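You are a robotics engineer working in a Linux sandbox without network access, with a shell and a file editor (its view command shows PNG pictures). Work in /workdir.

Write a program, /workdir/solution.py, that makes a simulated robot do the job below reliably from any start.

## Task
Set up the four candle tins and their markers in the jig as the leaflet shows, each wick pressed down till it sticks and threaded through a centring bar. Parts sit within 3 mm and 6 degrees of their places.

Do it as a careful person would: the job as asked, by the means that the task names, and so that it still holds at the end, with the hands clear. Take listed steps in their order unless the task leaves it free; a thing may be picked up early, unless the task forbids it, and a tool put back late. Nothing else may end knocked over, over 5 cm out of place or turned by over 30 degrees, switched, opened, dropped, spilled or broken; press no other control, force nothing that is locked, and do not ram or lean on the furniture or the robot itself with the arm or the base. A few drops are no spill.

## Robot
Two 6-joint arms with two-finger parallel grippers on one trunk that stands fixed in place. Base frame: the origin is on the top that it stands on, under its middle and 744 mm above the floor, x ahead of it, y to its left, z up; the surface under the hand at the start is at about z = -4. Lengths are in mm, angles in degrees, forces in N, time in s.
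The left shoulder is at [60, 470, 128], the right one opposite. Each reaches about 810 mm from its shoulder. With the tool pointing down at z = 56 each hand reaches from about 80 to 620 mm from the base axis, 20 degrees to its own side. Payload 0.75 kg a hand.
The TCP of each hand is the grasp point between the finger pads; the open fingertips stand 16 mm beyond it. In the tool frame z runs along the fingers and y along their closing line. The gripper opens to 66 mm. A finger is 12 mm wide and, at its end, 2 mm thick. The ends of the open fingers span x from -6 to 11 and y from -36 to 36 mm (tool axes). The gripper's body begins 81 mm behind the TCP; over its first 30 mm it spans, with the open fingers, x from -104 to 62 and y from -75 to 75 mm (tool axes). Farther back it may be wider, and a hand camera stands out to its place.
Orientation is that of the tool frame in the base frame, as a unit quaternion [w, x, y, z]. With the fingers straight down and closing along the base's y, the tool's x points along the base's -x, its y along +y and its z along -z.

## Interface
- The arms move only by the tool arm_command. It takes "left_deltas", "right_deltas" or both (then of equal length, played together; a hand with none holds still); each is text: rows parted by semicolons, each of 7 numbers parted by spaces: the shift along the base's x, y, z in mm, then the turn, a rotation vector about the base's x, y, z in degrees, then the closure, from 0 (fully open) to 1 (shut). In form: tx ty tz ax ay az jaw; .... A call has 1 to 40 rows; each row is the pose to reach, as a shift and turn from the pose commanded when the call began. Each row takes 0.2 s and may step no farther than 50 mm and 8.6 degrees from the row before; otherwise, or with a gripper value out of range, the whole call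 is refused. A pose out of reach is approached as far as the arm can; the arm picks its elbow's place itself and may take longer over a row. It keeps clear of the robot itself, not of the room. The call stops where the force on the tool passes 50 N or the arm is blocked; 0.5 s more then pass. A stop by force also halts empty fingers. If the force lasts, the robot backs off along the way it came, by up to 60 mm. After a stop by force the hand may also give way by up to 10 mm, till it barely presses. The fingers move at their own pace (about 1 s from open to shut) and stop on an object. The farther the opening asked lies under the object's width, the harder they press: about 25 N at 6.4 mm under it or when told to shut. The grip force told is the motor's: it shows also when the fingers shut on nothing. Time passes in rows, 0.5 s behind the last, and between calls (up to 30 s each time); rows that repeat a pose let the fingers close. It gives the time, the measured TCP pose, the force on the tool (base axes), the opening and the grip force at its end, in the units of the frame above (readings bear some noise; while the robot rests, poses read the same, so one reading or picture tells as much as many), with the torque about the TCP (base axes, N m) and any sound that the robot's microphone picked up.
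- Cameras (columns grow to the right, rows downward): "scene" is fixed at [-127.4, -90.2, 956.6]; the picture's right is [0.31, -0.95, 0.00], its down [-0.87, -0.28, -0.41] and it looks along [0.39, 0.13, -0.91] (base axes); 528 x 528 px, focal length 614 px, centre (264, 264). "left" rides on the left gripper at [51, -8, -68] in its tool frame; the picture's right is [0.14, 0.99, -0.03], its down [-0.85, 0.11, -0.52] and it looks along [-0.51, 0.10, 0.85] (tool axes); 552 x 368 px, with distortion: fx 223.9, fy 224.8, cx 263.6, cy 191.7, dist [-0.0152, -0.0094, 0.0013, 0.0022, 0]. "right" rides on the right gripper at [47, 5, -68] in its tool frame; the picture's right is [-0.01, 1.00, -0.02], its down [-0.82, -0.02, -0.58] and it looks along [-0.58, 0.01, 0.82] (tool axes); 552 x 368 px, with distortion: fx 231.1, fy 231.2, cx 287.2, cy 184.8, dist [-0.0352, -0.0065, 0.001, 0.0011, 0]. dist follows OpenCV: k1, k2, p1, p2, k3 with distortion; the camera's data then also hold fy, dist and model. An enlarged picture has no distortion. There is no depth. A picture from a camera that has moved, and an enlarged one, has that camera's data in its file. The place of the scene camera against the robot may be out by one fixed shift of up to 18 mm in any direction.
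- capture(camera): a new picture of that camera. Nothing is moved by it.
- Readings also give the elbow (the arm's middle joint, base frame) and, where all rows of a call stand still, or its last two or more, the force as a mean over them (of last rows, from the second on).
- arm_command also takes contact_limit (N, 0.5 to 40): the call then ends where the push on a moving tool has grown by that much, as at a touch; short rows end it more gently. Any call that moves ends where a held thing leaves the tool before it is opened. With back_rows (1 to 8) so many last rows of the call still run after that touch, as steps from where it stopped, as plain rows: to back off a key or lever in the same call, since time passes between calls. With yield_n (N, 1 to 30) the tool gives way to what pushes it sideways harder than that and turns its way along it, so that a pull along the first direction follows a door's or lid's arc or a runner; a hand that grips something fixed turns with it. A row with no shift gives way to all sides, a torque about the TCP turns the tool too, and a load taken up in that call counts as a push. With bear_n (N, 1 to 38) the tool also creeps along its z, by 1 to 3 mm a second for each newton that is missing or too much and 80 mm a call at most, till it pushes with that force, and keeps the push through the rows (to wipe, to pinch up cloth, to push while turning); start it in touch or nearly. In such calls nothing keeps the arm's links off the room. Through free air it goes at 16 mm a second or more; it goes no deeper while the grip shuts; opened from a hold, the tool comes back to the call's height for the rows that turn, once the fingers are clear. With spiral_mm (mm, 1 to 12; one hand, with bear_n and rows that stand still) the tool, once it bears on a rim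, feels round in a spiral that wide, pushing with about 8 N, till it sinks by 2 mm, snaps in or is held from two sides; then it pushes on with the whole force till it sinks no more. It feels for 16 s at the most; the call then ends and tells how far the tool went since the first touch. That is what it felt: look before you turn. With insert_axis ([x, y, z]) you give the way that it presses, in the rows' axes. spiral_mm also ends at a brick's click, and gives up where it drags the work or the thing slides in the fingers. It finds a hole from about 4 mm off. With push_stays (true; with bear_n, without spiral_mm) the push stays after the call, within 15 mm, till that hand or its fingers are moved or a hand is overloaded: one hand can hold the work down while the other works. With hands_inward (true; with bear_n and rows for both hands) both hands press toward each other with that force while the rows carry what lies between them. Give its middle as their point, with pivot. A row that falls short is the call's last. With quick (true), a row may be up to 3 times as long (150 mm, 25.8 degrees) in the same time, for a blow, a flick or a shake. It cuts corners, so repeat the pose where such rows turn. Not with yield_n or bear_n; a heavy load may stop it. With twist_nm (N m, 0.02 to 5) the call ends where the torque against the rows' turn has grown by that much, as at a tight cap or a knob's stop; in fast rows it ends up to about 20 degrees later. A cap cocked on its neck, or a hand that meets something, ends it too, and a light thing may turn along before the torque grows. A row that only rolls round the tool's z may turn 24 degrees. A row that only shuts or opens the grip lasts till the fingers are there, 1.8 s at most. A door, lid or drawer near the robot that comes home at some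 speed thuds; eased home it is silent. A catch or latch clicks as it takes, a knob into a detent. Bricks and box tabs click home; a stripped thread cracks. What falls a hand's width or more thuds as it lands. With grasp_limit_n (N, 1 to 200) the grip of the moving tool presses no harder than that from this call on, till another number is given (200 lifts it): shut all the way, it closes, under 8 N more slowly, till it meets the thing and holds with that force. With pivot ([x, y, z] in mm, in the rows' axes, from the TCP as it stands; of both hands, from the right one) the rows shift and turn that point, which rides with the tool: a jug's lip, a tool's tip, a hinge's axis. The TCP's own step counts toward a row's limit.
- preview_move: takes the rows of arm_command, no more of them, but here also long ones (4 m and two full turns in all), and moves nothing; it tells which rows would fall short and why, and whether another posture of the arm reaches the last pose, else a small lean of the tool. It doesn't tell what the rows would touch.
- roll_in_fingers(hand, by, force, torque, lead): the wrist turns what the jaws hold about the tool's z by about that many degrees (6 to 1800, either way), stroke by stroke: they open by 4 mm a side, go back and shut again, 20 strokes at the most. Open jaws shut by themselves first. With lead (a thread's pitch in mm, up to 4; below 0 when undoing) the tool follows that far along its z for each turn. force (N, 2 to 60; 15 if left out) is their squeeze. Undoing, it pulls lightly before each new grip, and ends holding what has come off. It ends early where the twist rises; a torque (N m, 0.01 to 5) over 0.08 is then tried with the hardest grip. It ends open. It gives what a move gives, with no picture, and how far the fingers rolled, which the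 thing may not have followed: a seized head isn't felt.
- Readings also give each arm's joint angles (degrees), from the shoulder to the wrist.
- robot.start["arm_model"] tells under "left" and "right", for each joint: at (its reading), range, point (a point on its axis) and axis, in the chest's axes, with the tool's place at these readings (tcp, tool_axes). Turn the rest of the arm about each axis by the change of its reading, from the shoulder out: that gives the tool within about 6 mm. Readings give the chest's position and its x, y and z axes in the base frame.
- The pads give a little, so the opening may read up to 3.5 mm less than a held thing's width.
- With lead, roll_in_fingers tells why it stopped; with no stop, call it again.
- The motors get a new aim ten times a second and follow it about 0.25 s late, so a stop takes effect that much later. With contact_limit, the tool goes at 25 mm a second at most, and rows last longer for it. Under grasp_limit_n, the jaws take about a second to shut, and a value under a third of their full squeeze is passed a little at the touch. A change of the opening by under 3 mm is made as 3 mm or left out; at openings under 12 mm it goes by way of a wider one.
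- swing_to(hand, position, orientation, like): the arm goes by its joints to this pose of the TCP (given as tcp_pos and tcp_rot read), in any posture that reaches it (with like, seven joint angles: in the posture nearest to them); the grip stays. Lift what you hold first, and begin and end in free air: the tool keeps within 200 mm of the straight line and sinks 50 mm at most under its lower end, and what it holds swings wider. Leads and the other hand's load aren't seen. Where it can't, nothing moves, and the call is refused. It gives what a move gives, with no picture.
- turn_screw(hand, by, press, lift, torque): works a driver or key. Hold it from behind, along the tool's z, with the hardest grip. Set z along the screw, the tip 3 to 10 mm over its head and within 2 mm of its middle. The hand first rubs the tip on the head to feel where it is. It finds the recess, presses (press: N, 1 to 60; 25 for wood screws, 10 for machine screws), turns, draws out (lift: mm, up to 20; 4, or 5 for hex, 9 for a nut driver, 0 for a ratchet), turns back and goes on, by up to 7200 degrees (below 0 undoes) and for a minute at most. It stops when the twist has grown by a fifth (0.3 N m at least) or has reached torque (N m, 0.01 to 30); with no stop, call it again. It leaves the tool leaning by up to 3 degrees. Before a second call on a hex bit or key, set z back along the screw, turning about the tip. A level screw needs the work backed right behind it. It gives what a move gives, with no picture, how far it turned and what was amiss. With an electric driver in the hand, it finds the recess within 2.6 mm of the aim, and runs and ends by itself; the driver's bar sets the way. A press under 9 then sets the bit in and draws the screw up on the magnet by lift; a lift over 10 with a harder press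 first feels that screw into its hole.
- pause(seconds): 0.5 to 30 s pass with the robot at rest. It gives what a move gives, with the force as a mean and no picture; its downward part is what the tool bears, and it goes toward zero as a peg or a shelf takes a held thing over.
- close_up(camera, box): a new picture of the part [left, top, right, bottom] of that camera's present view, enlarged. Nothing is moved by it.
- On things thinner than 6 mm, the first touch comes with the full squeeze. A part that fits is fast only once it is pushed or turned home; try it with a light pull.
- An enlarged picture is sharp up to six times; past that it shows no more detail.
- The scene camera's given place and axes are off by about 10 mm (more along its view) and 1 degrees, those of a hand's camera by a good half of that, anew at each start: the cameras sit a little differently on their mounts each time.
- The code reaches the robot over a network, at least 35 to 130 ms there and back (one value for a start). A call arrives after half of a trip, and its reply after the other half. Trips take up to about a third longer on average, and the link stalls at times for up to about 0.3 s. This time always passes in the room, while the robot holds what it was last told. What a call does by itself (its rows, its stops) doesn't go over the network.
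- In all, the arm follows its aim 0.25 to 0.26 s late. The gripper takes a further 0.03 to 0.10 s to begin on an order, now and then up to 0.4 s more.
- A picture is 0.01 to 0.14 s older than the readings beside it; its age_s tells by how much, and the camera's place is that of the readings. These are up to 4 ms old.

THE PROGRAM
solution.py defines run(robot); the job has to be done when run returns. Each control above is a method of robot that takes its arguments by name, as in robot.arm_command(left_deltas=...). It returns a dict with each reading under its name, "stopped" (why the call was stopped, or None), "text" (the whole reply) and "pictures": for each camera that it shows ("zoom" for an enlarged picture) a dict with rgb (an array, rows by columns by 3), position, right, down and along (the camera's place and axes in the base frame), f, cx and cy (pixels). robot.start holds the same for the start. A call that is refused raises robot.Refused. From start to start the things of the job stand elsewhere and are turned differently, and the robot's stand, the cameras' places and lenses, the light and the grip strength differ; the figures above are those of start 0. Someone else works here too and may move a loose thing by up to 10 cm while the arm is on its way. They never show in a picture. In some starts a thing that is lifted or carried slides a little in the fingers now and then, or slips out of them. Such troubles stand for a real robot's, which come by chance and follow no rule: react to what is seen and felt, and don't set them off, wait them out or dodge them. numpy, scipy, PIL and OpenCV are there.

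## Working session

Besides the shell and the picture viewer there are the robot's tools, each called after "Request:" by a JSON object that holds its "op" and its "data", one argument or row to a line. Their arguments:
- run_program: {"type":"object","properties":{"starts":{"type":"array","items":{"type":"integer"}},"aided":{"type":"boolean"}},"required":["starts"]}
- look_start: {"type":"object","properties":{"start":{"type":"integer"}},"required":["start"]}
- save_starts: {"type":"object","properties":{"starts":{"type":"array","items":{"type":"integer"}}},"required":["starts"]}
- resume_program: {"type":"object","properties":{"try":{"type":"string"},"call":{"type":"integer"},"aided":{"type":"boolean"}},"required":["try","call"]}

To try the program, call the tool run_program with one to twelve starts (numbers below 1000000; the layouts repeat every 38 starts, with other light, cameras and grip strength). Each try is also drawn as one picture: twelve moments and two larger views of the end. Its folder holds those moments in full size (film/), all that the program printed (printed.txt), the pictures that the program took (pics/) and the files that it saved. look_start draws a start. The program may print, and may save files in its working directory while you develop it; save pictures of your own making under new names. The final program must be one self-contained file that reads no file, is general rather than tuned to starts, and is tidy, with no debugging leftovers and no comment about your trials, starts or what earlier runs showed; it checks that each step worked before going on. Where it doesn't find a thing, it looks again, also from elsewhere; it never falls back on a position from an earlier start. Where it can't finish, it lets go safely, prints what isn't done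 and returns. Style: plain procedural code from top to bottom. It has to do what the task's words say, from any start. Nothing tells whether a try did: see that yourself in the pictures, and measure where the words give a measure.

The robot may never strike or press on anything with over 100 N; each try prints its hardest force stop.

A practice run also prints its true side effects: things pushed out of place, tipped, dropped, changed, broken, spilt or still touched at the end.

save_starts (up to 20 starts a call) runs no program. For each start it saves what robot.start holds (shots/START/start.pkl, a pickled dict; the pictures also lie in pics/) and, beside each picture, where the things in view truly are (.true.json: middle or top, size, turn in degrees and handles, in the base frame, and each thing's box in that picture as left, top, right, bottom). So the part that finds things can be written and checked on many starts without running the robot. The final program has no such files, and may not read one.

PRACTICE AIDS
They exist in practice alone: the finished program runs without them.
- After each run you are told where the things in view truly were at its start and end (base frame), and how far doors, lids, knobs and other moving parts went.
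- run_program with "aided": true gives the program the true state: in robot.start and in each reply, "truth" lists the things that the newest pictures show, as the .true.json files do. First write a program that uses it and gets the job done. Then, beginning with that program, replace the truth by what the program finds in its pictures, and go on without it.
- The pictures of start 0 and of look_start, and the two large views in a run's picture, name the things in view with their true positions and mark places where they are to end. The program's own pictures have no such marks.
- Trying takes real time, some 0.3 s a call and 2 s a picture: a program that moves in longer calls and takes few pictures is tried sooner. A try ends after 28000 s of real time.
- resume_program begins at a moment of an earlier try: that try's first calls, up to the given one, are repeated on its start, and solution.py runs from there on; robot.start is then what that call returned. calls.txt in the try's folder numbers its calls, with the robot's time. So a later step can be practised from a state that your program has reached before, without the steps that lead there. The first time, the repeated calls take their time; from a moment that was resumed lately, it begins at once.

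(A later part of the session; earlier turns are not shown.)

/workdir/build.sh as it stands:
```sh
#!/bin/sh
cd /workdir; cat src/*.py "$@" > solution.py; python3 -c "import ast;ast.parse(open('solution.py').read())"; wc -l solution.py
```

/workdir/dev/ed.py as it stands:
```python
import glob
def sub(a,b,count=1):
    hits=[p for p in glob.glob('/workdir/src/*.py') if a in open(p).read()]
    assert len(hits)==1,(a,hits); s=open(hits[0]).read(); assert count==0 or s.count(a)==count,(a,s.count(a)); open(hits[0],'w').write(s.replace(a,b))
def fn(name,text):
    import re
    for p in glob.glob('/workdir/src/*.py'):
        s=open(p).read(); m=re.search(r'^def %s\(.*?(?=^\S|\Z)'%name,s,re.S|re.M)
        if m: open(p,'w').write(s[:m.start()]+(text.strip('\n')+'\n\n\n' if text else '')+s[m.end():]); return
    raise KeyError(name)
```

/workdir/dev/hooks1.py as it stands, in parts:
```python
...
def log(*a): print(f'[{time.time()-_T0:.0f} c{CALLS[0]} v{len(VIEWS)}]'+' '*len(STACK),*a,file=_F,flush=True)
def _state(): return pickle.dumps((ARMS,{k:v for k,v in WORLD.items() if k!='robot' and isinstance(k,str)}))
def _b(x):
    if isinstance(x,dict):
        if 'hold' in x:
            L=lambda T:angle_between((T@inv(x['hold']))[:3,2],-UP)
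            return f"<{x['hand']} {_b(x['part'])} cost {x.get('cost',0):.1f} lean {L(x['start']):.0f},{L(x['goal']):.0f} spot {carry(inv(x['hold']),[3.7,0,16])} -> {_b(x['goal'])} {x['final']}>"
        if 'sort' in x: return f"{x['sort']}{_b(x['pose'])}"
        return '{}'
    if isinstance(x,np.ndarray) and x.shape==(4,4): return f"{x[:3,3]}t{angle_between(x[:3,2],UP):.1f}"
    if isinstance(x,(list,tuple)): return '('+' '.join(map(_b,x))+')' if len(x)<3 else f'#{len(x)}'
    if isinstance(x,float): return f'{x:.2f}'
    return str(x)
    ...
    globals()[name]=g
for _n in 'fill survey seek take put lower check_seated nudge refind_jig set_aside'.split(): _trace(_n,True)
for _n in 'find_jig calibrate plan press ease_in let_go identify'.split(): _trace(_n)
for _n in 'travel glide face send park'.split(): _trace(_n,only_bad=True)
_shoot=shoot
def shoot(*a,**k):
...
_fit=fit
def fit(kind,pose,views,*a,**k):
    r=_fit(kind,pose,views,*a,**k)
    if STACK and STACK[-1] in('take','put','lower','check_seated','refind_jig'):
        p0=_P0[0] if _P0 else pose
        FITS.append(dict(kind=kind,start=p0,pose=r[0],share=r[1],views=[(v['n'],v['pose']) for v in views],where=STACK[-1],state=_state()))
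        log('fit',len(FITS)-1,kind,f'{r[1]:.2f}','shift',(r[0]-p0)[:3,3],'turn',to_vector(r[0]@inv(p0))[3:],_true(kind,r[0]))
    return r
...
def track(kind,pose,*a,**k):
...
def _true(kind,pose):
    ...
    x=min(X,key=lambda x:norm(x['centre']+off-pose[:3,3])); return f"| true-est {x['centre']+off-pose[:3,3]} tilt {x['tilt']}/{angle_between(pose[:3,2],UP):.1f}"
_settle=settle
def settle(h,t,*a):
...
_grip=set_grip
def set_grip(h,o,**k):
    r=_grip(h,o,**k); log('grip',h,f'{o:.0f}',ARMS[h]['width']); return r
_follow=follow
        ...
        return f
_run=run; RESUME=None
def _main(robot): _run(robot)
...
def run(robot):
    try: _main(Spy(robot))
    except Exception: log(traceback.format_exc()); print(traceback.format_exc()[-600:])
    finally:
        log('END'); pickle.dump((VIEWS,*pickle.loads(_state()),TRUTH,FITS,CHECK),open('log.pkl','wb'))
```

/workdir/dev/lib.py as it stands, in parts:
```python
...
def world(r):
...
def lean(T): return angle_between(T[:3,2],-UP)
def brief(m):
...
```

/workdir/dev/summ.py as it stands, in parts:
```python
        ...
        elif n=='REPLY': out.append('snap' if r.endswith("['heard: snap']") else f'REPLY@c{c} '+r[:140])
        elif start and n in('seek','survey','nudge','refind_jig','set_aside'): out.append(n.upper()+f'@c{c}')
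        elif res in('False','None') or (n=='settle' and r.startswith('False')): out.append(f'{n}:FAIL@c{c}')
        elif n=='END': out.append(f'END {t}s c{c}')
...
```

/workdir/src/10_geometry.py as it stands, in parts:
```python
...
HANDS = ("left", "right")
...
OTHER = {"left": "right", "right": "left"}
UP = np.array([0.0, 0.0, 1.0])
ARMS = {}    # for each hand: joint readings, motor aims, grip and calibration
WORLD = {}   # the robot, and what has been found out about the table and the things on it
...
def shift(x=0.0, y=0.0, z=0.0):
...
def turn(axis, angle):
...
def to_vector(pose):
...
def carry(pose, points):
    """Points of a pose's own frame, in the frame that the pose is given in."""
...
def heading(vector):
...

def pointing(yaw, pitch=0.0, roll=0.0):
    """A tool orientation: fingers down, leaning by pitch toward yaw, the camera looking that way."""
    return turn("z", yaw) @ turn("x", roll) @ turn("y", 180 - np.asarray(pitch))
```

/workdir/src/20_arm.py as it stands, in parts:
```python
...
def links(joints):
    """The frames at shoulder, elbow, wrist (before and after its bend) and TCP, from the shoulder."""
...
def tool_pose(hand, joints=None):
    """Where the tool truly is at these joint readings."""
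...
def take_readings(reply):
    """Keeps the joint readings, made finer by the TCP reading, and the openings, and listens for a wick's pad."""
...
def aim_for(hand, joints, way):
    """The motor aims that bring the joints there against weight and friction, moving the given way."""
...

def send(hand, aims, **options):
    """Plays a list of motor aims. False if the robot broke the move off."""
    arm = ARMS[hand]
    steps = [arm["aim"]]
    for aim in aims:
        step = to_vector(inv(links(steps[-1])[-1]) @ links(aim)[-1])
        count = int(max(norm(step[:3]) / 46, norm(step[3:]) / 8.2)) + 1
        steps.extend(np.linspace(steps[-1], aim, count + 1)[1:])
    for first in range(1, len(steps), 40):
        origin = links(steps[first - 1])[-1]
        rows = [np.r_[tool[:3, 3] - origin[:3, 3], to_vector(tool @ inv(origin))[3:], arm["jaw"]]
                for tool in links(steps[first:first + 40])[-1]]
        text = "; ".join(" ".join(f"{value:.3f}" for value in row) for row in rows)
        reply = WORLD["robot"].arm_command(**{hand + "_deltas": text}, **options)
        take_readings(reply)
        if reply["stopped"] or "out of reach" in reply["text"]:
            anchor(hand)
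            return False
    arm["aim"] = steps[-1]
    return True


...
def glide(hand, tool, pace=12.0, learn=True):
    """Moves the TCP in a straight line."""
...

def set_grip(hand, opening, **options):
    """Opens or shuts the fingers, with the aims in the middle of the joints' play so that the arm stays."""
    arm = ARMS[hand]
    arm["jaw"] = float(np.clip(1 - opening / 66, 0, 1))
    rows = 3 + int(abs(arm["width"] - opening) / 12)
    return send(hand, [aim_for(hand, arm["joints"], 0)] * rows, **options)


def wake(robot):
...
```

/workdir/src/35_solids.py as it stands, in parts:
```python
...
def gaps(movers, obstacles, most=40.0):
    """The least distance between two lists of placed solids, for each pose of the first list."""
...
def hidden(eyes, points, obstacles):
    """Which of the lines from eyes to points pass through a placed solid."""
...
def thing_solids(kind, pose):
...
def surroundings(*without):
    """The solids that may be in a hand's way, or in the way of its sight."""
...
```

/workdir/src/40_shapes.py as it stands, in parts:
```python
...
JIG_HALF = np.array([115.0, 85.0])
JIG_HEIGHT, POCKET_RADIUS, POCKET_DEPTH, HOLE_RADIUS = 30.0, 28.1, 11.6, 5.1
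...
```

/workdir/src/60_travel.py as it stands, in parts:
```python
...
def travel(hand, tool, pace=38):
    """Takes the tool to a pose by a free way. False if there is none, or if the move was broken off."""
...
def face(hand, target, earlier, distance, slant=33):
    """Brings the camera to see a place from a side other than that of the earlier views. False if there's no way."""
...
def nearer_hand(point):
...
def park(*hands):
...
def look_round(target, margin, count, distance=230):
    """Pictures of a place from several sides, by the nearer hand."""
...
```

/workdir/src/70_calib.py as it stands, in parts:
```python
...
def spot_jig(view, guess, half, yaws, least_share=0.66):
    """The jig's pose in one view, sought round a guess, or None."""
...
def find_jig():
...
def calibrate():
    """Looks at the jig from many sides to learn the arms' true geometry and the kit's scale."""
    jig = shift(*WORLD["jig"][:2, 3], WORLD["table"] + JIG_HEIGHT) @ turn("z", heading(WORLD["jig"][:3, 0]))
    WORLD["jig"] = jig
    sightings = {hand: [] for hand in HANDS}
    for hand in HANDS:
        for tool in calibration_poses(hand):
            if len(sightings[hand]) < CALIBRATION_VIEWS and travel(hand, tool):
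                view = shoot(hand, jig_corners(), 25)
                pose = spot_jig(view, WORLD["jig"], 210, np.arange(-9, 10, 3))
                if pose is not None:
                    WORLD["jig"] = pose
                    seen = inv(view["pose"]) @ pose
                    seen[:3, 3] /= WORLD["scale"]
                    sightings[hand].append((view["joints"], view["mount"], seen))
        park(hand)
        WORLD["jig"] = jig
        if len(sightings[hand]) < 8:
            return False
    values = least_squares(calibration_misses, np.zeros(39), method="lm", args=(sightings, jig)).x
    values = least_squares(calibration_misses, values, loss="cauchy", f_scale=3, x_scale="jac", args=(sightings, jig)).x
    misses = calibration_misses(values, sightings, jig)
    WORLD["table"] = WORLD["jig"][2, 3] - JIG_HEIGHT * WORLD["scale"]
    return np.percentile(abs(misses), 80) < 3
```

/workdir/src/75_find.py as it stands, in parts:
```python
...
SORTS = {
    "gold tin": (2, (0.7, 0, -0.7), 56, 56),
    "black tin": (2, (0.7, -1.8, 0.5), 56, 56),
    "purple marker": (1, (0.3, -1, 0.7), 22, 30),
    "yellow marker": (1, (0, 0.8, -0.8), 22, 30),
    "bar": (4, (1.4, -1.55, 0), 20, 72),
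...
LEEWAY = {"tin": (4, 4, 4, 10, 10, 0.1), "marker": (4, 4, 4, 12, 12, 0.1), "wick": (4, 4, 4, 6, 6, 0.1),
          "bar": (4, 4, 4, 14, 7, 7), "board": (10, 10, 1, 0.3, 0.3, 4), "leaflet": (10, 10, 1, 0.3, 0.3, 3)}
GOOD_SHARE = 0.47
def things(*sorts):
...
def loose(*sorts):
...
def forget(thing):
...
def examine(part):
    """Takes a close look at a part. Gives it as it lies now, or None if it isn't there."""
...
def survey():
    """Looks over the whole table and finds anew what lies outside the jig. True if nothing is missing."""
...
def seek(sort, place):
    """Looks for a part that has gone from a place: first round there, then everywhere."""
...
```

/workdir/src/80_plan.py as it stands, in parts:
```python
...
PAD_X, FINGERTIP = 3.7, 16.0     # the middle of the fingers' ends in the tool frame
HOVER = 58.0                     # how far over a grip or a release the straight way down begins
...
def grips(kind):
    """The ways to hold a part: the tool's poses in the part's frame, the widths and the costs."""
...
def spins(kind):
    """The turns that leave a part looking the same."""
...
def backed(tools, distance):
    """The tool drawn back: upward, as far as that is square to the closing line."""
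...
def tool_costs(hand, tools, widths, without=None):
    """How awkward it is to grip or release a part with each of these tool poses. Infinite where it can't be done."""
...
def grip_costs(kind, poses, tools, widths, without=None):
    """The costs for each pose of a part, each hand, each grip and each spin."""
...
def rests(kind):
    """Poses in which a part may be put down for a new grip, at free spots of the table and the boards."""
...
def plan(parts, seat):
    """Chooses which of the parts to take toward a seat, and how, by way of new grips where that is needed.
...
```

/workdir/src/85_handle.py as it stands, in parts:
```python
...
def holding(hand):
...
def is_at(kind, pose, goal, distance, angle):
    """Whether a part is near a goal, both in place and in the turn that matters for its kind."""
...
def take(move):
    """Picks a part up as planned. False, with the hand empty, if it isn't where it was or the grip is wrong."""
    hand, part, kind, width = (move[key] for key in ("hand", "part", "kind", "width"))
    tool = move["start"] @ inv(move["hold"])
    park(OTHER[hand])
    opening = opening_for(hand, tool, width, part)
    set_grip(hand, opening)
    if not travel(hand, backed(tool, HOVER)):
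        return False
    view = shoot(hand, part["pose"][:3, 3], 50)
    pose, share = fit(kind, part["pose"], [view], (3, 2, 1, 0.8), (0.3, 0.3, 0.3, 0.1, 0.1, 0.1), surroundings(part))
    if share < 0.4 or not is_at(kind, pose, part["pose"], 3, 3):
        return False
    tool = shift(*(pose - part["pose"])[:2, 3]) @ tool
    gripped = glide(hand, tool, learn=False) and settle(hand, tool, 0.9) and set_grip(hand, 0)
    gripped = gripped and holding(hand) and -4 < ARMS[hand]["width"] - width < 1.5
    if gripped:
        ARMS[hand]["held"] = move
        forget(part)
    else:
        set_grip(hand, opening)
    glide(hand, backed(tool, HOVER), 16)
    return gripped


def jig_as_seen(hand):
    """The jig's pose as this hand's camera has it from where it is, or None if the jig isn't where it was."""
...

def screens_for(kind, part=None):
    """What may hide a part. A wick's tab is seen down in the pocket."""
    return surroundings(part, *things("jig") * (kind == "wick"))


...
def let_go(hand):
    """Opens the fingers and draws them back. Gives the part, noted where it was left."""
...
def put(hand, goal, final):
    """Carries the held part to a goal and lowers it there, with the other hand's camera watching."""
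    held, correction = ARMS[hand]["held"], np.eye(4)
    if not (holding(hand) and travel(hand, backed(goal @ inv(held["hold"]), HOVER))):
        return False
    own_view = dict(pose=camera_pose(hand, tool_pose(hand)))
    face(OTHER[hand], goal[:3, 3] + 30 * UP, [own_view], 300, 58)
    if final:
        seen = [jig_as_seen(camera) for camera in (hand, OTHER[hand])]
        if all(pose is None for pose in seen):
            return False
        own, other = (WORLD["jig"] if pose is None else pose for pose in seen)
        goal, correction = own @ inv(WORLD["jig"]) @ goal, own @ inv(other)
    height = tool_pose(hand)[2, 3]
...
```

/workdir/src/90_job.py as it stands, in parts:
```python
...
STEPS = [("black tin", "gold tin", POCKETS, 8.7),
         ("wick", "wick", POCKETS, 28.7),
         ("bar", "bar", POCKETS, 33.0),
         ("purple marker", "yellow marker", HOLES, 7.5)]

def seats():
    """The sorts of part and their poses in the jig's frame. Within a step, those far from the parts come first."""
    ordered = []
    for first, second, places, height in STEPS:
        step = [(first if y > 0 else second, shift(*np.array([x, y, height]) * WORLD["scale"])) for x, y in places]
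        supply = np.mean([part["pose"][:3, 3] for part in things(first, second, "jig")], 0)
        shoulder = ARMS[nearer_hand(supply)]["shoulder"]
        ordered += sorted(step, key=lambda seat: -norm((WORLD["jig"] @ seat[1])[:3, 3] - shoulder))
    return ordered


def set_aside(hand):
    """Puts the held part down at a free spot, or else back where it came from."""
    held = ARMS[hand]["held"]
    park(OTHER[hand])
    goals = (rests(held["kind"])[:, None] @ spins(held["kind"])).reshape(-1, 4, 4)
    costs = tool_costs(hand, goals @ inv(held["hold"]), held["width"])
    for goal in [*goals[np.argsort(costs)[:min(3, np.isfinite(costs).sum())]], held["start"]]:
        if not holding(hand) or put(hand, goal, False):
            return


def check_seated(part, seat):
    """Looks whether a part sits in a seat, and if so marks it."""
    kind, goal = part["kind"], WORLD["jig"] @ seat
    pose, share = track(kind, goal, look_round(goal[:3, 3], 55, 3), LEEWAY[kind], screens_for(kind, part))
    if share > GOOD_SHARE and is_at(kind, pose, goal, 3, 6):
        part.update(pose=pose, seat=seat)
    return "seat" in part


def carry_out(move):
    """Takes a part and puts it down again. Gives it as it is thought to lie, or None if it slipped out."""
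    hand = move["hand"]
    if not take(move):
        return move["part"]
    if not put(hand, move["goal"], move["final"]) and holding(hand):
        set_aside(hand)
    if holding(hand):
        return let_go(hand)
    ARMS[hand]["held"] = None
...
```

```bash
cd /workdir && export OMP_NUM_THREADS=1 OPENBLAS_NUM_THREADS=1 && cat > /tmp/e.py <<'EOF'
exec(open('dev/ed.py').read())
sub('''        reply = WORLD["robot"].arm_command(**{hand + "_deltas": text}, **options)
        take_readings(reply)
        if reply["stopped"] or "out of reach" in reply["text"]:
            anchor(hand)
            return False
''','''        reply = command("arm_command", **{hand + "_deltas": text})
        if reply is None or reply["stopped"] or "out of reach" in reply["text"]:
            anchor(hand)
            return False
''')
sub("def send(hand, aims, **options):","def send(hand, aims):")
sub("def set_grip(hand, opening, **options):","def set_grip(hand, opening):")
sub("* rows, **options)","* rows)")
fn('anchor','''
def command(control, **arguments):
    """Calls one of the robot's moving controls. Gives its reply, or None if it was refused."""
    try:
        reply = getattr(WORLD["robot"], control)(**arguments)
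    except WORLD["robot"].Refused:
        return None
    take_readings(reply)
    return reply


def anchor(hand):
    """Commands the present pose outright, since rows count from a command that can't be read."""
    arm = ARMS[hand]
    arm["aim"] = aim_for(hand, arm["joints"], 0)
    tool = links(arm["aim"])[-1]
    command("swing_to", hand=hand, position=(tool[:3, 3] + arm["shoulder"]).tolist(),
            orientation=np.roll(Rotation.from_matrix(tool[:3, :3]).as_quat(), 1).tolist(),
            like=np.insert(arm["aim"] * arm["signs"], 2, 0).tolist())
''')
sub("    return np.percentile(abs(misses), 80) < 3\n","    return np.percentile(abs(misses), 80) < 3 and abs(values[5:]).max() < 6\n")
sub('''    if gripped:
        ARMS[hand]["held"] = move
''','''    if gripped:
        ARMS[hand]["held"] = dict(move, hold=shift(*carry(inv(tool_pose(hand)), tool[:3, 3]) * [1, 0, 1]) @ move["hold"])
''')
sub('''-4 < ARMS[hand]["width"] - width < 1.5\n''','''-4 < ARMS[hand]["width"] - width < 1.5 and not WORLD["stuck"]\n''')
sub('''def screens_for(''','''def move_jig(pose):
    """Notes a new pose for the jig and all that sits in it."""
    for thing in WORLD["things"]:
        if "seat" in thing or thing["kind"] == "jig":
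            thing["pose"] = pose @ inv(WORLD["jig"]) @ thing["pose"]
    WORLD["jig"] = pose


def follow_jig(hand):
    """Looks for the jig round where it was."""
    old, views = WORLD["jig"], []
    for _ in range(4):
        face(hand, old[:3, 3], views, 330)
        views.append(shoot(hand, old[:3, 3], 250))
        pose = spot_jig(views[-1], old, 270, np.arange(-44, 45, 4), 0.3)
        if pose is not None:
            move_jig(level(pose, old[2, 3]))
            pose = jig_as_seen(hand)
            move_jig(old if pose is None else level(pose, old[2, 3]))
        if pose is not None:
            return


def screens_for(''')
sub('''def pointing(''','''def level(pose, height):
    return shift(*pose[:2, 3], height) @ turn("z", heading(pose[:3, 0]))


def pointing(''')
sub('''    jig = shift(*WORLD["jig"][:2, 3], WORLD["table"] + JIG_HEIGHT) @ turn("z", heading(WORLD["jig"][:3, 0]))
    WORLD["jig"] = jig
''','''    jig = WORLD["jig"] = level(WORLD["jig"], WORLD["table"] + JIG_HEIGHT)
''')
sub('''        if all(pose is None for pose in seen):
            return False
''','''        if all(pose is None or norm((pose - WORLD["jig"])[:2, 3]) > 5 for pose in seen):
            follow_jig(OTHER[hand])
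            return False
''')
open('src/85_handle.py','a').write('''def drag(part):
    """Slides a part that can't be gripped to where it can, with the shut fingers pressing on its top."""
    kind, pose = part["kind"], part["pose"]
    line = pose[:3, 3] + np.outer(np.arange(50), UP)
    top = line[hidden(line + 50 * UP, line, thing_solids(kind, pose)).sum()]
    tools = pointing(np.arange(0, 360, 20)[:, None], np.array([-20, 0, 20, 40])).reshape(-1, 4, 4)
    tools = shift(*top) @ tools @ shift(-PAD_X, 0, -FINGERTIP)
    ways = shift(*carry(turn("z", np.arange(0, 360, 30) + WORLD["dice"].uniform(0, 30)), [32, 0, 0]).T)
    holds, widths, _ = grips(kind)
    after = np.minimum(grip_costs(kind, shift(*ways[:, :3, 3].T / 4) @ pose, holds, widths, part), 30).mean((1, 2, 3))
    after = 50 * after + 20 * (gaps(thing_solids(kind, ways @ pose), surroundings(part)) < -2)
    costs = np.array([tool_costs(hand, tools, -5, part) + tool_costs(hand, ways[:, None] @ tools, -5, part) for hand in HANDS])
    hand, way, tool = np.unravel_index(np.argmin(costs + after[:, None]), costs.shape)
    hand, way, tool = HANDS[hand], ways[way], tools[tool]
    if np.isfinite(costs.min()) and travel(hand, backed(tool, HOVER)):
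        set_grip(hand, 0)
        for aim in (backed(tool, -5), backed(way @ tool, -5), backed(way @ tool, HOVER)):
            glide(hand, aim, 8, learn=False)
        set_grip(hand, 66)
        part["pose"] = shift(*0.7 * way[:3, 3]) @ pose
    return part


''')
s=open('src/90_job.py').read()
open('src/90_job.py','w').write(s[:s.index('def seats')]+'''def seats():
    """The sorts of part and their places in the jig's frame. Within a step, those far from the parts come first."""
    ordered = []
    for first, second, places, height in STEPS:
        step = [dict(sort=first if y > 0 else second, place=shift(*np.array([x, y, height]) * WORLD["scale"]))
                for x, y in places]
        supply = np.mean([part["pose"][:3, 3] for part in things(first, second, "jig")], 0)
        shoulder = ARMS[nearer_hand(supply)]["shoulder"]
        ordered += sorted(step, key=lambda seat: -norm(goal_of(seat)[:3, 3] - shoulder))
    return ordered


def goal_of(seat):
    return WORLD["jig"] @ seat["place"]


def open_seats():
    return [seat for seat in WORLD["seats"] if not any(thing.get("seat") is seat for thing in WORLD["things"])]


def set_aside(hand):
    """Lowers the held part onto a free spot, or else back where it came from."""
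    held = ARMS[hand]["held"]
    park(OTHER[hand])
    goals = (rests(held["kind"])[:, None] @ spins(held["kind"])).reshape(-1, 4, 4)
    costs = tool_costs(hand, goals @ inv(held["hold"]), held["width"])
    goals = [*goals[np.argsort(costs)[:min(3, np.isfinite(costs).sum())]], held["start"]]
    return any(put(hand, goal, False) for goal in goals)


def carry_out(move):
    """Takes a part and puts it down again. Gives it as it is thought to lie, or None if it slipped out."""
    hand, place = move["hand"], inv(WORLD["jig"]) @ move["goal"]
    if not take(move):
        return move["part"]
    if not any(put(hand, WORLD["jig"] @ place, move["final"]) for _ in range(2)):
        set_grip(hand, 0)
        if holding(hand):
            set_aside(hand)
    if holding(hand):
        return let_go(hand)
    ARMS[hand]["held"] = None
    set_grip(hand, 66)
    seek(move["part"]["sort"], tool_pose(hand)[:3, 3])
    return None


def sits_in(part, seat, views=None):
    """Looks whether a part sits in a seat, in these views or in new ones from close by."""
    kind, goal = part["kind"], goal_of(seat)
    views = views or look_round(goal[:3, 3], 55, 3)
    pose, share = track(kind, goal, views, LEEWAY[kind], screens_for(kind, part))
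    if share > GOOD_SHARE and is_at(kind, pose, goal, 3.5, 5):
        part["pose"] = pose
        return True
    return False


def over_jig(part):
    return (abs(carry(inv(WORLD["jig"]), part["pose"][:3, 3])[:2]) < JIG_HALF * WORLD["scale"]).all()


def fill(seat):
    """Brings a part into a seat, however many grips that takes. A part that lies loose on the jig comes first."""
    sort, WORLD["stuck"] = seat["sort"], False
    for attempt in range(12):
        if attempt in (4, 8) or not loose(sort):
            survey()
        parts = [part for part in loose(sort) if over_jig(part)] or loose(sort)
        if not parts:
            break
        park(*HANDS)
        move = plan(parts, goal_of(seat))
        moved = carry_out(move) if move else drag(parts[attempt % len(parts)])
        for part in loose(sort):
            if is_at(part["kind"], part["pose"], goal_of(seat), 8, 12) and (sits_in(part, seat) or WORLD["stuck"]):
                part["seat"] = seat
                return True
        if moved and not examine(moved):
            seek(sort, moved["pose"][:3, 3])
    return False


def review():
    """Looks over the jig. A part that is no longer in its seat counts as loose again; a wick has stuck for good."""
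    follow_jig(nearer_hand(WORLD["jig"][:3, 3]))
    views = look_round(WORLD["jig"][:3, 3] + 20 * UP, 115, 4, 270)
    for part in [thing for thing in things("tin", "bar", "marker") if "seat" in thing]:
        if not (sits_in(part, part["seat"], views) or sits_in(part, part["seat"]) or sits_in(part, part["seat"])):
            if not examine(part):
                seek(part["sort"], part["pose"][:3, 3])


def run(robot):
    wake(robot)
    park(*HANDS)
    if not any(find_jig() and calibrate() for _ in range(3)):
        print("Nothing is done: the jig was not found.")
        return
    WORLD["things"].append(dict(kind="jig", sort="jig", pose=WORLD["jig"]))
    for _ in range(3):
        if survey():
            break
    forget(things("unseen")[0])
    WORLD["seats"] = seats()
    for _ in range(3):
        for seat in open_seats():
            if not fill(seat):
                break
        review()
        if not open_seats():
            break
    park(*HANDS)
    for seat in open_seats():
        x, y = seat["place"][:2, 3]
        print(f"Not done: the {seat['sort']} at x = {x:.0f}, y = {y:.0f} mm in the jig.")
''')
EOF
python3 /tmp/e.py
python3 - <<'EOF'
import re
p='/workdir/dev/hooks1.py'; s=open(p).read()
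s=s.replace("'fill survey seek take put lower check_seated nudge refind_jig set_aside'","'fill survey seek take put lower sits_in drag follow_jig set_aside review'").replace("'travel glide face send park'","'travel glide face send command'").replace("'check_seated','refind_jig'","'sits_in','follow_jig'")
s=s.replace("        if 'sort' in x:","        if 'place' in x: return f\"{x['sort']}{x['place'][:2,3]}\"\n        if 'sort' in x:")
s=s.replace("def set_grip(h,o,**k):\n    r=_grip(h,o,**k)","def set_grip(h,o):\n    r=_grip(h,o)")
s=s.replace("STACK[-1] in('take','put','lower',","STACK[-1] in('take','put',")
s=s.replace("_settle=settle","""_sight=sight_held
def sight_held(h,c):
    st=_state(); held=ARMS[h]['held']; p0=tool_pose(h)@held['hold']; _SH.clear(); r=_sight(h,c); p=tool_pose(h)@held['hold']; k=int(np.argmax(np.array(_SH)-[0,.1,.2]))
    FITS.append(dict(kind=held['kind'],start=p0,pose=p,share=_SH[k],views=[(len(VIEWS)-2,VIEWS[-2]['pose']),(len(VIEWS)-1,c@VIEWS[-1]['pose'])],where='lower',state=st))
    log('fit',len(FITS)-1,held['kind'],f'{_SH[k]:.2f}','shift',(p-p0)[:3,3],'turn',to_vector(p@inv(p0))[3:],f'H{k}',_true(held['kind'],p)); return r
_SH=[]
_ls=least_squares
def least_squares(*a,**k):
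    r=_ls(*a,**k); log('ls',f'max {abs(r.x[5:]).max():.1f} p80 {np.percentile(abs(r.fun),80):.1f}'); return r
_settle=settle""")
s=s.replace("    r=_fit(kind,pose,views,*a,**k)\n","    r=_fit(kind,pose,views,*a,**k); _SH.append(r[1])\n")
s=s.replace("        log('END');","        log('END'); _score();")
s=s.replace("_run=run;","""def _score():
    try:
        T=max((t for t in TRUTH[-4:] if t),key=len); j=[x for x in T if x['name']=='wicking jig'][0]; J=shift(*j['centre'])@shift(z=15*WORLD['scale'])@level(WORLD['jig'],0)@inv(level(WORLD['jig'],0))@turn('z',heading(WORLD['jig'][:3,0])); o=[]
        for s in WORLD['seats']:
            g=(J@s['place'])[:3,3]; X=[x for x in T if all(w in x['name'] for w in s['sort'].split())]; x=min(X,key=lambda x:norm(x['centre']-g))
            o.append(f"{s['sort'].split()[-1][0]}{norm(x['centre']-g):.1f}/{x['tilt']}"+(f"/{(x['yaw']-j['yaw']+90)%180-90:.0f}" if s['sort']=='bar' else ''))
        log('SAY',*o)
    except Exception as e: log('noscore',e)
_run=run;""")
open(p,'w').write(s)
p='/workdir/dev/summ.py'; s=open(p).read()
s=s.replace("'check_seated'","'sits_in'").replace("'nudge','refind_jig'","'drag','follow_jig','review'").replace("elif res in('False','None')","elif n in('seek','review','follow_jig'): pass\n        elif n=='ls': out.append(r)\n        elif res in('False','None')")
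open(p,'w').write(s)
EOF
./build.sh dev/hooks1.py && python3 -c "import solution" && cp -r src /tmp/src_bak3
```

```text
1664 solution.py
```

```bash
cd /workdir && export OMP_NUM_THREADS=1 OPENBLAS_NUM_THREADS=1 && cat > /tmp/t.py <<'EOF'
exec(open('dev/lib.py').read())
V=world('010_start1')
b=things('board')[0]; bar=things('bar')[0]; s=WORLD['scale']
print([ (t['sort'],t['pose'][:2,3].round()) for t in things('board','jig')])
def travel(h,t): print('travel',h,t[:3,3],lean(t)); return True
def set_grip(*a): pass
def glide(h,t,*a,**k): print('glide',carry(inv(b['pose']),carry(t,[PAD_X,0,16])))
for side in (1,-1):
  bar['pose']=b['pose']@shift(side*(95+9.2)*s,0,-10*s)@turn('z',90)
  t=time.time(); m=plan([bar],WORLD['jig']@shift(20,45,33)); print(m and brief(m),time.time()-t)
  t=time.time(); drag(bar); print(time.time()-t); m=plan([bar],WORLD['jig']@shift(20,45,33)); print(m and brief(m))
EOF
python3 /tmp/t.py
```

```text
[('jig', array([276., 136.])), ('board', array([ 363., -132.])), ('board', array([356., 377.]))]
None 9.32630467414856
travel right [362.88 -34.68  85.42] 0.0036237034220402906
glide [97.5   0.   -6.36]
glide [116.39 -25.82  -6.37]
glide [116.51 -25.78  56.63]
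0.8719029426574707
bL3(0,0)
None 8.9682936668396
travel right [ 368.67 -232.62   82.82] 20.000000314837724
glide [-97.49   0.    -6.36]
glide [-113.86   27.5    -6.34]
glide [-113.74   27.54   56.66]
0.46451306343078613
bR16(0,0)>140,-20,z+
```

```bash
cd /workdir && export OMP_NUM_THREADS=1 OPENBLAS_NUM_THREADS=1 && cat > /tmp/t.py <<'EOF'
exec(open('dev/lib.py').read())
V=world('010_start1')
b=things('board')[0]; bar=things('bar')[0]; s=WORLD['scale']
print([ (t['sort'],carry(inv(b['pose']),t['pose'][:3,3]).round()) for t in loose(*SORTS) if t['pose'][1,3]<50])
for side in (1,-1):
  bar['pose']=b['pose']@shift(side*(95+9.2)*s,0,-10*s)@turn('z',90); H,W,_=grips('bar')
  for d in (8,20):
    ways=shift(*(carry(turn('z',np.arange(0,360,30)),[d,0,0])@b['pose'][:3,:3].T).T)
    c=np.minimum(grip_costs('bar',ways@bar['pose'],H,W,bar),30); print(side,d,50*(c.mean((1,2,3))-30),c.min((1,2,3)))
EOF
python3 /tmp/t.py
```

```text
[('bar', array([ 82., 128.,  -9.])), ('bar', array([-126.,  -17.,   -9.])), ('bar', array([148., -46.,  -9.])), ('bar', array([-105., -129.,  -10.])), ('wick', array([58., 85., 32.])), ('wick', array([58., 29., 32.])), ('wick', array([ 58., -28.,  32.])), ('wick', array([ 58., -84.,  32.]))]
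1 8 [0. 0. 0. 0. 0. 0. 0. 0. 0. 0. 0. 0.] [30. 30. 30. 30. 30. 30. 30. 30. 30. 30. 30. 30.]
1 20 [ -90.13 -100.33  -22.17    0.      0.      0.      0.      0.      0.      0.    -16.61  -80.13] [ 0.2   0.19  5.15 30.   30.   30.   30.   30.   30.   30.    5.15  0.2 ]
-1 8 [0. 0. 0. 0. 0. 0. 0. 0. 0. 0. 0. 0.] [30. 30. 30. 30. 30. 30. 30. 30. 30. 30. 30. 30.]
-1 20 [  0.     0.     0.     0.    -9.25 -41.8  -44.87 -21.75  -5.55   0.     0.     0.  ] [30.   30.   30.   30.    5.15  0.33  0.33  0.33  5.15 30.   30.   30.  ]
```

```bash
cd /workdir && cat > /tmp/e.py <<'EOF'
exec(open('dev/ed.py').read())
sub('''    after = np.minimum(grip_costs(kind, shift(*ways[:, :3, 3].T / 4) @ pose, holds, widths, part), 30).mean((1, 2, 3))
    after = 50 * after + 20 * (gaps(thing_solids(kind, ways @ pose), surroundings(part)) < -2)
''','''    ends = shift(*0.7 * ways[:, :3, 3].T) @ pose
    after = 10 * np.minimum(grip_costs(kind, ends, holds, widths, part), 30).mean((1, 2, 3))
    after += 30 * (gaps(thing_solids(kind, ways @ pose), surroundings(part)) < -2)
''')
sub('''part["pose"] = shift(*0.7 * way[:3, 3]) @ pose''','''part["pose"] = end''')
sub("hand, way, tool = HANDS[hand], ways[way], tools[tool]","hand, way, end, tool = HANDS[hand], ways[way], ends[way], tools[tool]")
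EOF
python3 /tmp/e.py && ./build.sh dev/hooks1.py && python3 -c "import solution"
```

```text
1665 solution.py
```

Request:
{"op": "run_program", "data": {
  "starts": [41,44,46,50,52,53],
  "aided": true
}}

```text
start 41: the program ran to its end; ended at 1065 s after 674 calls; force stops 0; side effects: none; picture: runs/013_start41/film.png
truly, at the start (base frame, mm): wicking jig middle [290.0, 73.0, 5.0], turned 15.0 degrees; black candle tin middle [355.0, 447.0, 29.0], turned 177.0 degrees; black candle tin middle [373.0, 315.0, 29.0], turned -24.0 degrees; gold candle tin middle [256.0, 422.0, 29.0], turned 99.0 degrees; gold candle tin middle [277.0, 293.0, 29.0], turned -99.0 degrees; centring bar middle [108.0, -87.0, -1.0], turned 76.0 degrees; centring bar middle [396.0, -140.0, 16.0], turned 110.0 degrees; centring bar middle [359.0, -192.0, 16.0], turned -158.0 degrees; centring bar middle [234.0, -241.0, 16.0], turned -119.0 degrees; yellow scent marker middle [139.0, 266.0, 9.0], turned -174.0 degrees; tabbed wick middle [187.0, -119.0, 42.0], turned -151.0 degrees; tabbed wick middle [245.0, -112.0, 42.0], turned 7.0 degrees; tabbed wick middle [303.0, -105.0, 42.0], turned -149.0 degrees; tabbed wick middle [361.0, -98.0, 42.0], turned -107.0 degrees; tin board middle [297.0, 356.0, 0.0], turned -83.0 degrees; wick board middle [281.0, -169.0, 0.0], turned -83.0 degrees
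truly, at the end (base frame, mm): wicking jig middle [290.0, 73.0, 5.0], turned 15.0 degrees; black candle tin middle [298.0, 119.0, 29.0], turned 177.0 degrees; black candle tin middle [213.0, 97.0, 29.0], turned 35.0 degrees; gold candle tin middle [237.0, 13.0, 29.0], turned 46.0 degrees; gold candle tin middle [321.0, 36.0, 29.0], turned -28.0 degrees; centring bar middle [298.0, 120.0, 52.0], turned 15.0 degrees; centring bar middle [213.0, 98.0, 52.0], turned -165.0 degrees; centring bar middle [321.0, 36.0, 52.0], turned 16.0 degrees; centring bar middle [236.0, 13.0, 52.0], turned -165.0 degrees; purple scent marker middle [362.0, 137.0, 27.0], turned 54.0 degrees; yellow scent marker middle [384.0, 53.0, 27.0], turned 129.0 degrees; tabbed wick middle [213.0, 97.0, 48.0], turned -145.0 degrees; tabbed wick middle [298.0, 119.0, 48.0], turned 92.0 degrees; tabbed wick middle [237.0, 13.0, 48.0], turned 165.0 degrees; tabbed wick middle [321.0, 36.0, 48.0], turned -162.0 degrees; tin board middle [297.0, 356.0, 0.0], turned -83.0 degrees

start 44: the program ran to its end; ended at 1091 s after 680 calls; force stops 0; side effects: none; picture: runs/013_start44/film.png
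truly, at the start (base frame, mm): wicking jig middle [385.0, -7.0, 8.0], turned -106.0 degrees; black candle tin middle [545.0, 311.0, 32.0], turned -37.0 degrees; black candle tin middle [378.0, 281.0, 32.0], turned 157.0 degrees; gold candle tin middle [401.0, 368.0, 32.0], turned -157.0 degrees; gold candle tin middle [521.0, 177.0, 32.0], turned -144.0 degrees; centring bar middle [200.0, -223.0, 2.0], turned 69.0 degrees; centring bar middle [299.0, -314.0, 19.0], turned 53.0 degrees; centring bar middle [359.0, -327.0, 19.0], turned 49.0 degrees; centring bar middle [448.0, -320.0, 16.0], turned 176.0 degrees; purple scent marker middle [231.0, 394.0, 12.0], turned -83.0 degrees; yellow scent marker middle [256.0, 296.0, 12.0], turned 6.0 degrees; tabbed wick middle [277.0, -175.0, 45.0], turned -74.0 degrees; tabbed wick middle [334.0, -187.0, 45.0], turned -34.0 degrees; tabbed wick middle [391.0, -199.0, 45.0], turned -179.0 degrees; tabbed wick middle [448.0, -211.0, 45.0], turned -73.0 degrees; wick board middle [350.0, -252.0, 3.0], turned -102.0 degrees
truly, at the end (base frame, mm): wicking jig middle [385.0, -7.0, 8.0], turned -106.0 degrees; black candle tin middle [447.0, 46.0, 32.0], turned -72.0 degrees; black candle tin middle [421.0, -38.0, 32.0], turned 147.0 degrees; gold candle tin middle [362.0, 71.0, 32.0], turned -124.0 degrees; gold candle tin middle [338.0, -13.0, 32.0], turned -90.0 degrees; centring bar middle [362.0, 71.0, 55.0], turned 74.0 degrees; centring bar middle [338.0, -13.0, 55.0], turned 74.0 degrees; centring bar middle [421.0, -37.0, 55.0], turned -106.0 degrees; centring bar middle [447.0, 45.0, 55.0], turned -106.0 degrees; purple scent marker middle [403.0, -101.0, 30.0], turned -162.0 degrees; yellow scent marker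 middle [319.0, -77.0, 30.0], turned 28.0 degrees; tabbed wick middle [362.0, 71.0, 51.0], turned -88.0 degrees; tabbed wick middle [338.0, -13.0, 51.0], turned -134.0 degrees; tabbed wick middle [421.0, -38.0, 51.0], turned 57.0 degrees; tabbed wick middle [447.0, 46.0, 51.0], turned -46.0 degrees; wick board middle [350.0, -252.0, 3.0], turned -102.0 degrees

start 46: the program ran to its end; ended at 1476 s after 869 calls; force stops 0; side effects: none; picture: runs/013_start46/film.png
truly, at the start (base frame, mm): wicking jig middle [218.0, 74.0, 5.0], turned -170.0 degrees; black candle tin middle [217.0, 375.0, 27.0], turned -139.0 degrees; black candle tin middle [368.0, 260.0, 27.0], turned -67.0 degrees; gold candle tin middle [358.0, 422.0, 27.0], turned 139.0 degrees; gold candle tin middle [286.0, 266.0, 27.0], turned 35.0 degrees; centring bar middle [136.0, -150.0, -2.0], turned -125.0 degrees; centring bar middle [409.0, -196.0, 15.0], turned -62.0 degrees; centring bar middle [444.0, -284.0, -2.0], turned -78.0 degrees; centring bar middle [335.0, -219.0, 15.0], turned 70.0 degrees; purple scent marker middle [123.0, 214.0, 8.0], turned -101.0 degrees; yellow scent marker middle [78.0, 253.0, 8.0], turned 105.0 degrees; tabbed wick middle [223.0, -129.0, 40.0], turned -31.0 degrees; tabbed wick middle [279.0, -134.0, 40.0], turned -12.0 degrees; tabbed wick middle [334.0, -139.0, 40.0], turned 176.0 degrees; tabbed wick middle [390.0, -144.0, 40.0], turned -120.0 degrees; tin board middle [289.0, 331.0, -1.0], turned -87.0 degrees
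truly, at the end (base frame, mm): wicking jig middle [218.0, 74.0, 5.0], turned -170.0 degrees; black candle tin middle [207.0, 30.0, 27.0], turned 91.0 degrees; black candle tin middle [290.0, 45.0, 27.0], turned 34.0 degrees; gold candle tin middle [275.0, 126.0, 27.0], turned -58.0 degrees; gold candle tin middle [192.0, 112.0, 27.0], turned -133.0 degrees; centring bar middle [275.0, 127.0, 49.0], turned -170.0 degrees; centring bar middle [192.0, 113.0, 49.0], turned -170.0 degrees; centring bar middle [207.0, 29.0, 49.0], turned -170.0 degrees; centring bar middle [290.0, 45.0, 49.0], turned -170.0 degrees; purple scent marker middle [145.0, 19.0, 26.0], turned -17.0 degrees; yellow scent marker middle [130.0, 101.0, 26.0], turned -105.0 degrees; tabbed wick middle [275.0, 126.0, 46.0], turned 17.0 degrees; tabbed wick middle [192.0, 112.0, 46.0], turned -72.0 degrees; tabbed wick middle [207.0, 30.0, 46.0], turned 107.0 degrees; tabbed wick middle [290.0, 45.0, 46.0], turned -171.0 degrees; tin board middle [289.0, 331.0, -1.0], turned -87.0 degrees

start 50: the program ran to its end; ended at 1505 s after 868 calls; force stops 0; side effects: none; picture: runs/013_start50/film.png
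truly, at the start (base frame, mm): wicking jig middle [351.0, -26.0, 13.0], turned -177.0 degrees; black candle tin middle [462.0, 328.0, 36.0], turned 46.0 degrees; black candle tin middle [303.0, 357.0, 36.0], turned 166.0 degrees; gold candle tin middle [409.0, 226.0, 36.0], turned -48.0 degrees; gold candle tin middle [346.0, 198.0, 36.0], turned 114.0 degrees; centring bar middle [168.0, -184.0, 6.0], turned 98.0 degrees; centring bar middle [392.0, -156.0, 6.0], turned -1.0 degrees; centring bar middle [360.0, -351.0, 24.0], turned -160.0 degrees; centring bar middle [257.0, -361.0, 24.0], turned 170.0 degrees; purple scent marker middle [116.0, 199.0, 16.0], turned 124.0 degrees; yellow scent marker middle [153.0, 261.0, 16.0], turned 142.0 degrees; tabbed wick middle [241.0, -203.0, 50.0], turned 171.0 degrees; tabbed wick middle [299.0, -214.0, 50.0], turned 138.0 degrees; tabbed wick middle [357.0, -224.0, 50.0], turned 145.0 degrees; tabbed wick middle [415.0, -235.0, 50.0], turned 130.0 degrees; wick board middle [317.0, -279.0, 7.0], turned -100.0 degrees
truly, at the end (base frame, mm): wicking jig middle [351.0, -26.0, 13.0], turned -177.0 degrees; black candle tin middle [423.0, -67.0, 36.0], turned 91.0 degrees; black candle tin middle [334.0, -71.0, 36.0], turned -180.0 degrees; gold candle tin middle [330.0, 17.0, 36.0], turned 46.0 degrees; gold candle tin middle [418.0, 21.0, 36.0], turned -81.0 degrees; centring bar middle [334.0, -70.0, 60.0], turned 3.0 degrees; centring bar middle [330.0, 17.0, 60.0], turned -177.0 degrees; centring bar middle [423.0, -68.0, 60.0], turned 2.0 degrees; centring bar middle [418.0, 21.0, 60.0], turned 2.0 degrees; purple scent marker middle [267.0, -74.0, 35.0], turned 144.0 degrees; yellow scent marker middle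 [263.0, 14.0, 35.0], turned 118.0 degrees; tabbed wick middle [334.0, -71.0, 56.0], turned -59.0 degrees; tabbed wick middle [418.0, 21.0, 56.0], turned 80.0 degrees; tabbed wick middle [423.0, -67.0, 56.0], turned 70.0 degrees; tabbed wick middle [330.0, 17.0, 56.0], turned 81.0 degrees; wick board middle [317.0, -279.0, 7.0], turned -100.0 degrees

start 52: the program ran to its end; ended at 1464 s after 877 calls; force stops 0; side effects: none; picture: runs/013_start52/film.png
truly, at the start (base frame, mm): wicking jig middle [354.0, -1.0, 9.0], turned 97.0 degrees; black candle tin middle [386.0, 354.0, 33.0], turned -10.0 degrees; black candle tin middle [413.0, 209.0, 33.0], turned 68.0 degrees; gold candle tin middle [396.0, 283.0, 33.0], turned -178.0 degrees; gold candle tin middle [275.0, 333.0, 33.0], turned -139.0 degrees; centring bar middle [126.0, -207.0, 2.0], turned -86.0 degrees; centring bar middle [288.0, -217.0, 20.0], turned 28.0 degrees; centring bar middle [331.0, -270.0, 20.0], turned 39.0 degrees; centring bar middle [392.0, -287.0, 20.0], turned -94.0 degrees; purple scent marker middle [88.0, 309.0, 12.0], turned -5.0 degrees; yellow scent marker middle [168.0, 280.0, 12.0], turned -68.0 degrees; tabbed wick middle [213.0, -174.0, 47.0], turned 118.0 degrees; tabbed wick middle [272.0, -177.0, 47.0], turned 73.0 degrees; tabbed wick middle [332.0, -181.0, 47.0], turned -81.0 degrees; tabbed wick middle [391.0, -184.0, 47.0], turned 90.0 degrees; tin board middle [328.0, 276.0, 3.0], turned -82.0 degrees
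truly, at the end (base frame, mm): wicking jig middle [354.0, -1.0, 9.0], turned 97.0 degrees; black candle tin middle [309.0, 14.0, 33.0], turned -80.0 degrees; black candle tin middle [318.0, -75.0, 33.0], turned 167.0 degrees; gold candle tin middle [407.0, -65.0, 33.0], turned -97.0 degrees; gold candle tin middle [396.0, 24.0, 33.0], turned 3.0 degrees; centring bar middle [407.0, -65.0, 57.0], turned 97.0 degrees; centring bar middle [396.0, 24.0, 57.0], turned 97.0 degrees; centring bar middle [318.0, -75.0, 57.0], turned 97.0 degrees; centring bar middle [309.0, 14.0, 57.0], turned -83.0 degrees; purple scent marker middle [300.0, 80.0, 31.0], turned 168.0 degrees; yellow scent marker middle [388.0, 91.0, 31.0], turned 10.0 degrees; tabbed wick middle [318.0, -75.0, 53.0], turned 0.0 degrees; tabbed wick middle [396.0, 24.0, 53.0], turned 27.0 degrees; tabbed wick middle [407.0, -65.0, 53.0], turned -113.0 degrees; tabbed wick middle [309.0, 14.0, 53.0], turned 147.0 degrees; tin board middle [328.0, 276.0, 3.0], turned -82.0 degrees

start 53: the program ran to its end; ended at 1297 s after 762 calls; force stops 0; side effects: none; picture: runs/013_start53/film.png
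truly, at the start (base frame, mm): wicking jig middle [249.0, 58.0, 4.0], turned -92.0 degrees; black candle tin middle [395.0, 361.0, 26.0], turned -28.0 degrees; black candle tin middle [377.0, 184.0, 19.0], turned -81.0 degrees; gold candle tin middle [361.0, 280.0, 26.0], turned 151.0 degrees; gold candle tin middle [261.0, 282.0, 26.0], turned -68.0 degrees; centring bar middle [113.0, -127.0, -3.0], turned -94.0 degrees; centring bar middle [245.0, -313.0, 14.0], turned 39.0 degrees; centring bar middle [227.0, -129.0, -3.0], turned -3.0 degrees; centring bar middle [374.0, -224.0, 7.0], turned 161.0 degrees; purple scent marker middle [130.0, 250.0, 7.0], turned 77.0 degrees; yellow scent marker middle [128.0, 328.0, 7.0], turned 137.0 degrees; tabbed wick middle [173.0, -168.0, 39.0], turned 116.0 degrees; tabbed wick middle [228.0, -173.0, 39.0], turned -90.0 degrees; tabbed wick middle [284.0, -179.0, 39.0], turned 179.0 degrees; tabbed wick middle [339.0, -184.0, 39.0], turned 129.0 degrees; tin board middle [294.0, 304.0, -2.0], turned -99.0 degrees
truly, at the end (base frame, mm): wicking jig middle [249.0, 58.0, 4.0], turned -92.0 degrees; black candle tin middle [290.0, 39.0, 26.0], turned 129.0 degrees; black candle tin middle [293.0, 122.0, 26.0], turned -78.0 degrees; gold candle tin middle [210.0, 124.0, 26.0], turned 120.0 degrees; gold candle tin middle [207.0, 42.0, 26.0], turned -100.0 degrees; centring bar middle [293.0, 122.0, 48.0], turned 89.0 degrees; centring bar middle [290.0, 39.0, 48.0], turned -92.0 degrees; centring bar middle [207.0, 42.0, 48.0], turned -91.0 degrees; centring bar middle [210.0, 124.0, 48.0], turned -91.0 degrees; purple scent marker middle [289.0, -24.0, 25.0], turned -76.0 degrees; yellow scent marker middle [205.0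, -22.0, 25.0], turned 121.0 degrees; tabbed wick middle [290.0, 39.0, 45.0], turned 111.0 degrees; tabbed wick middle [207.0, 42.0, 45.0], turned -73.0 degrees; tabbed wick middle [210.0, 124.0, 45.0], turned 174.0 degrees; tabbed wick middle [293.0, 122.0, 45.0], turned 150.0 degrees; tin board middle [294.0, 304.0, -2.0], turned -99.0 degrees
```

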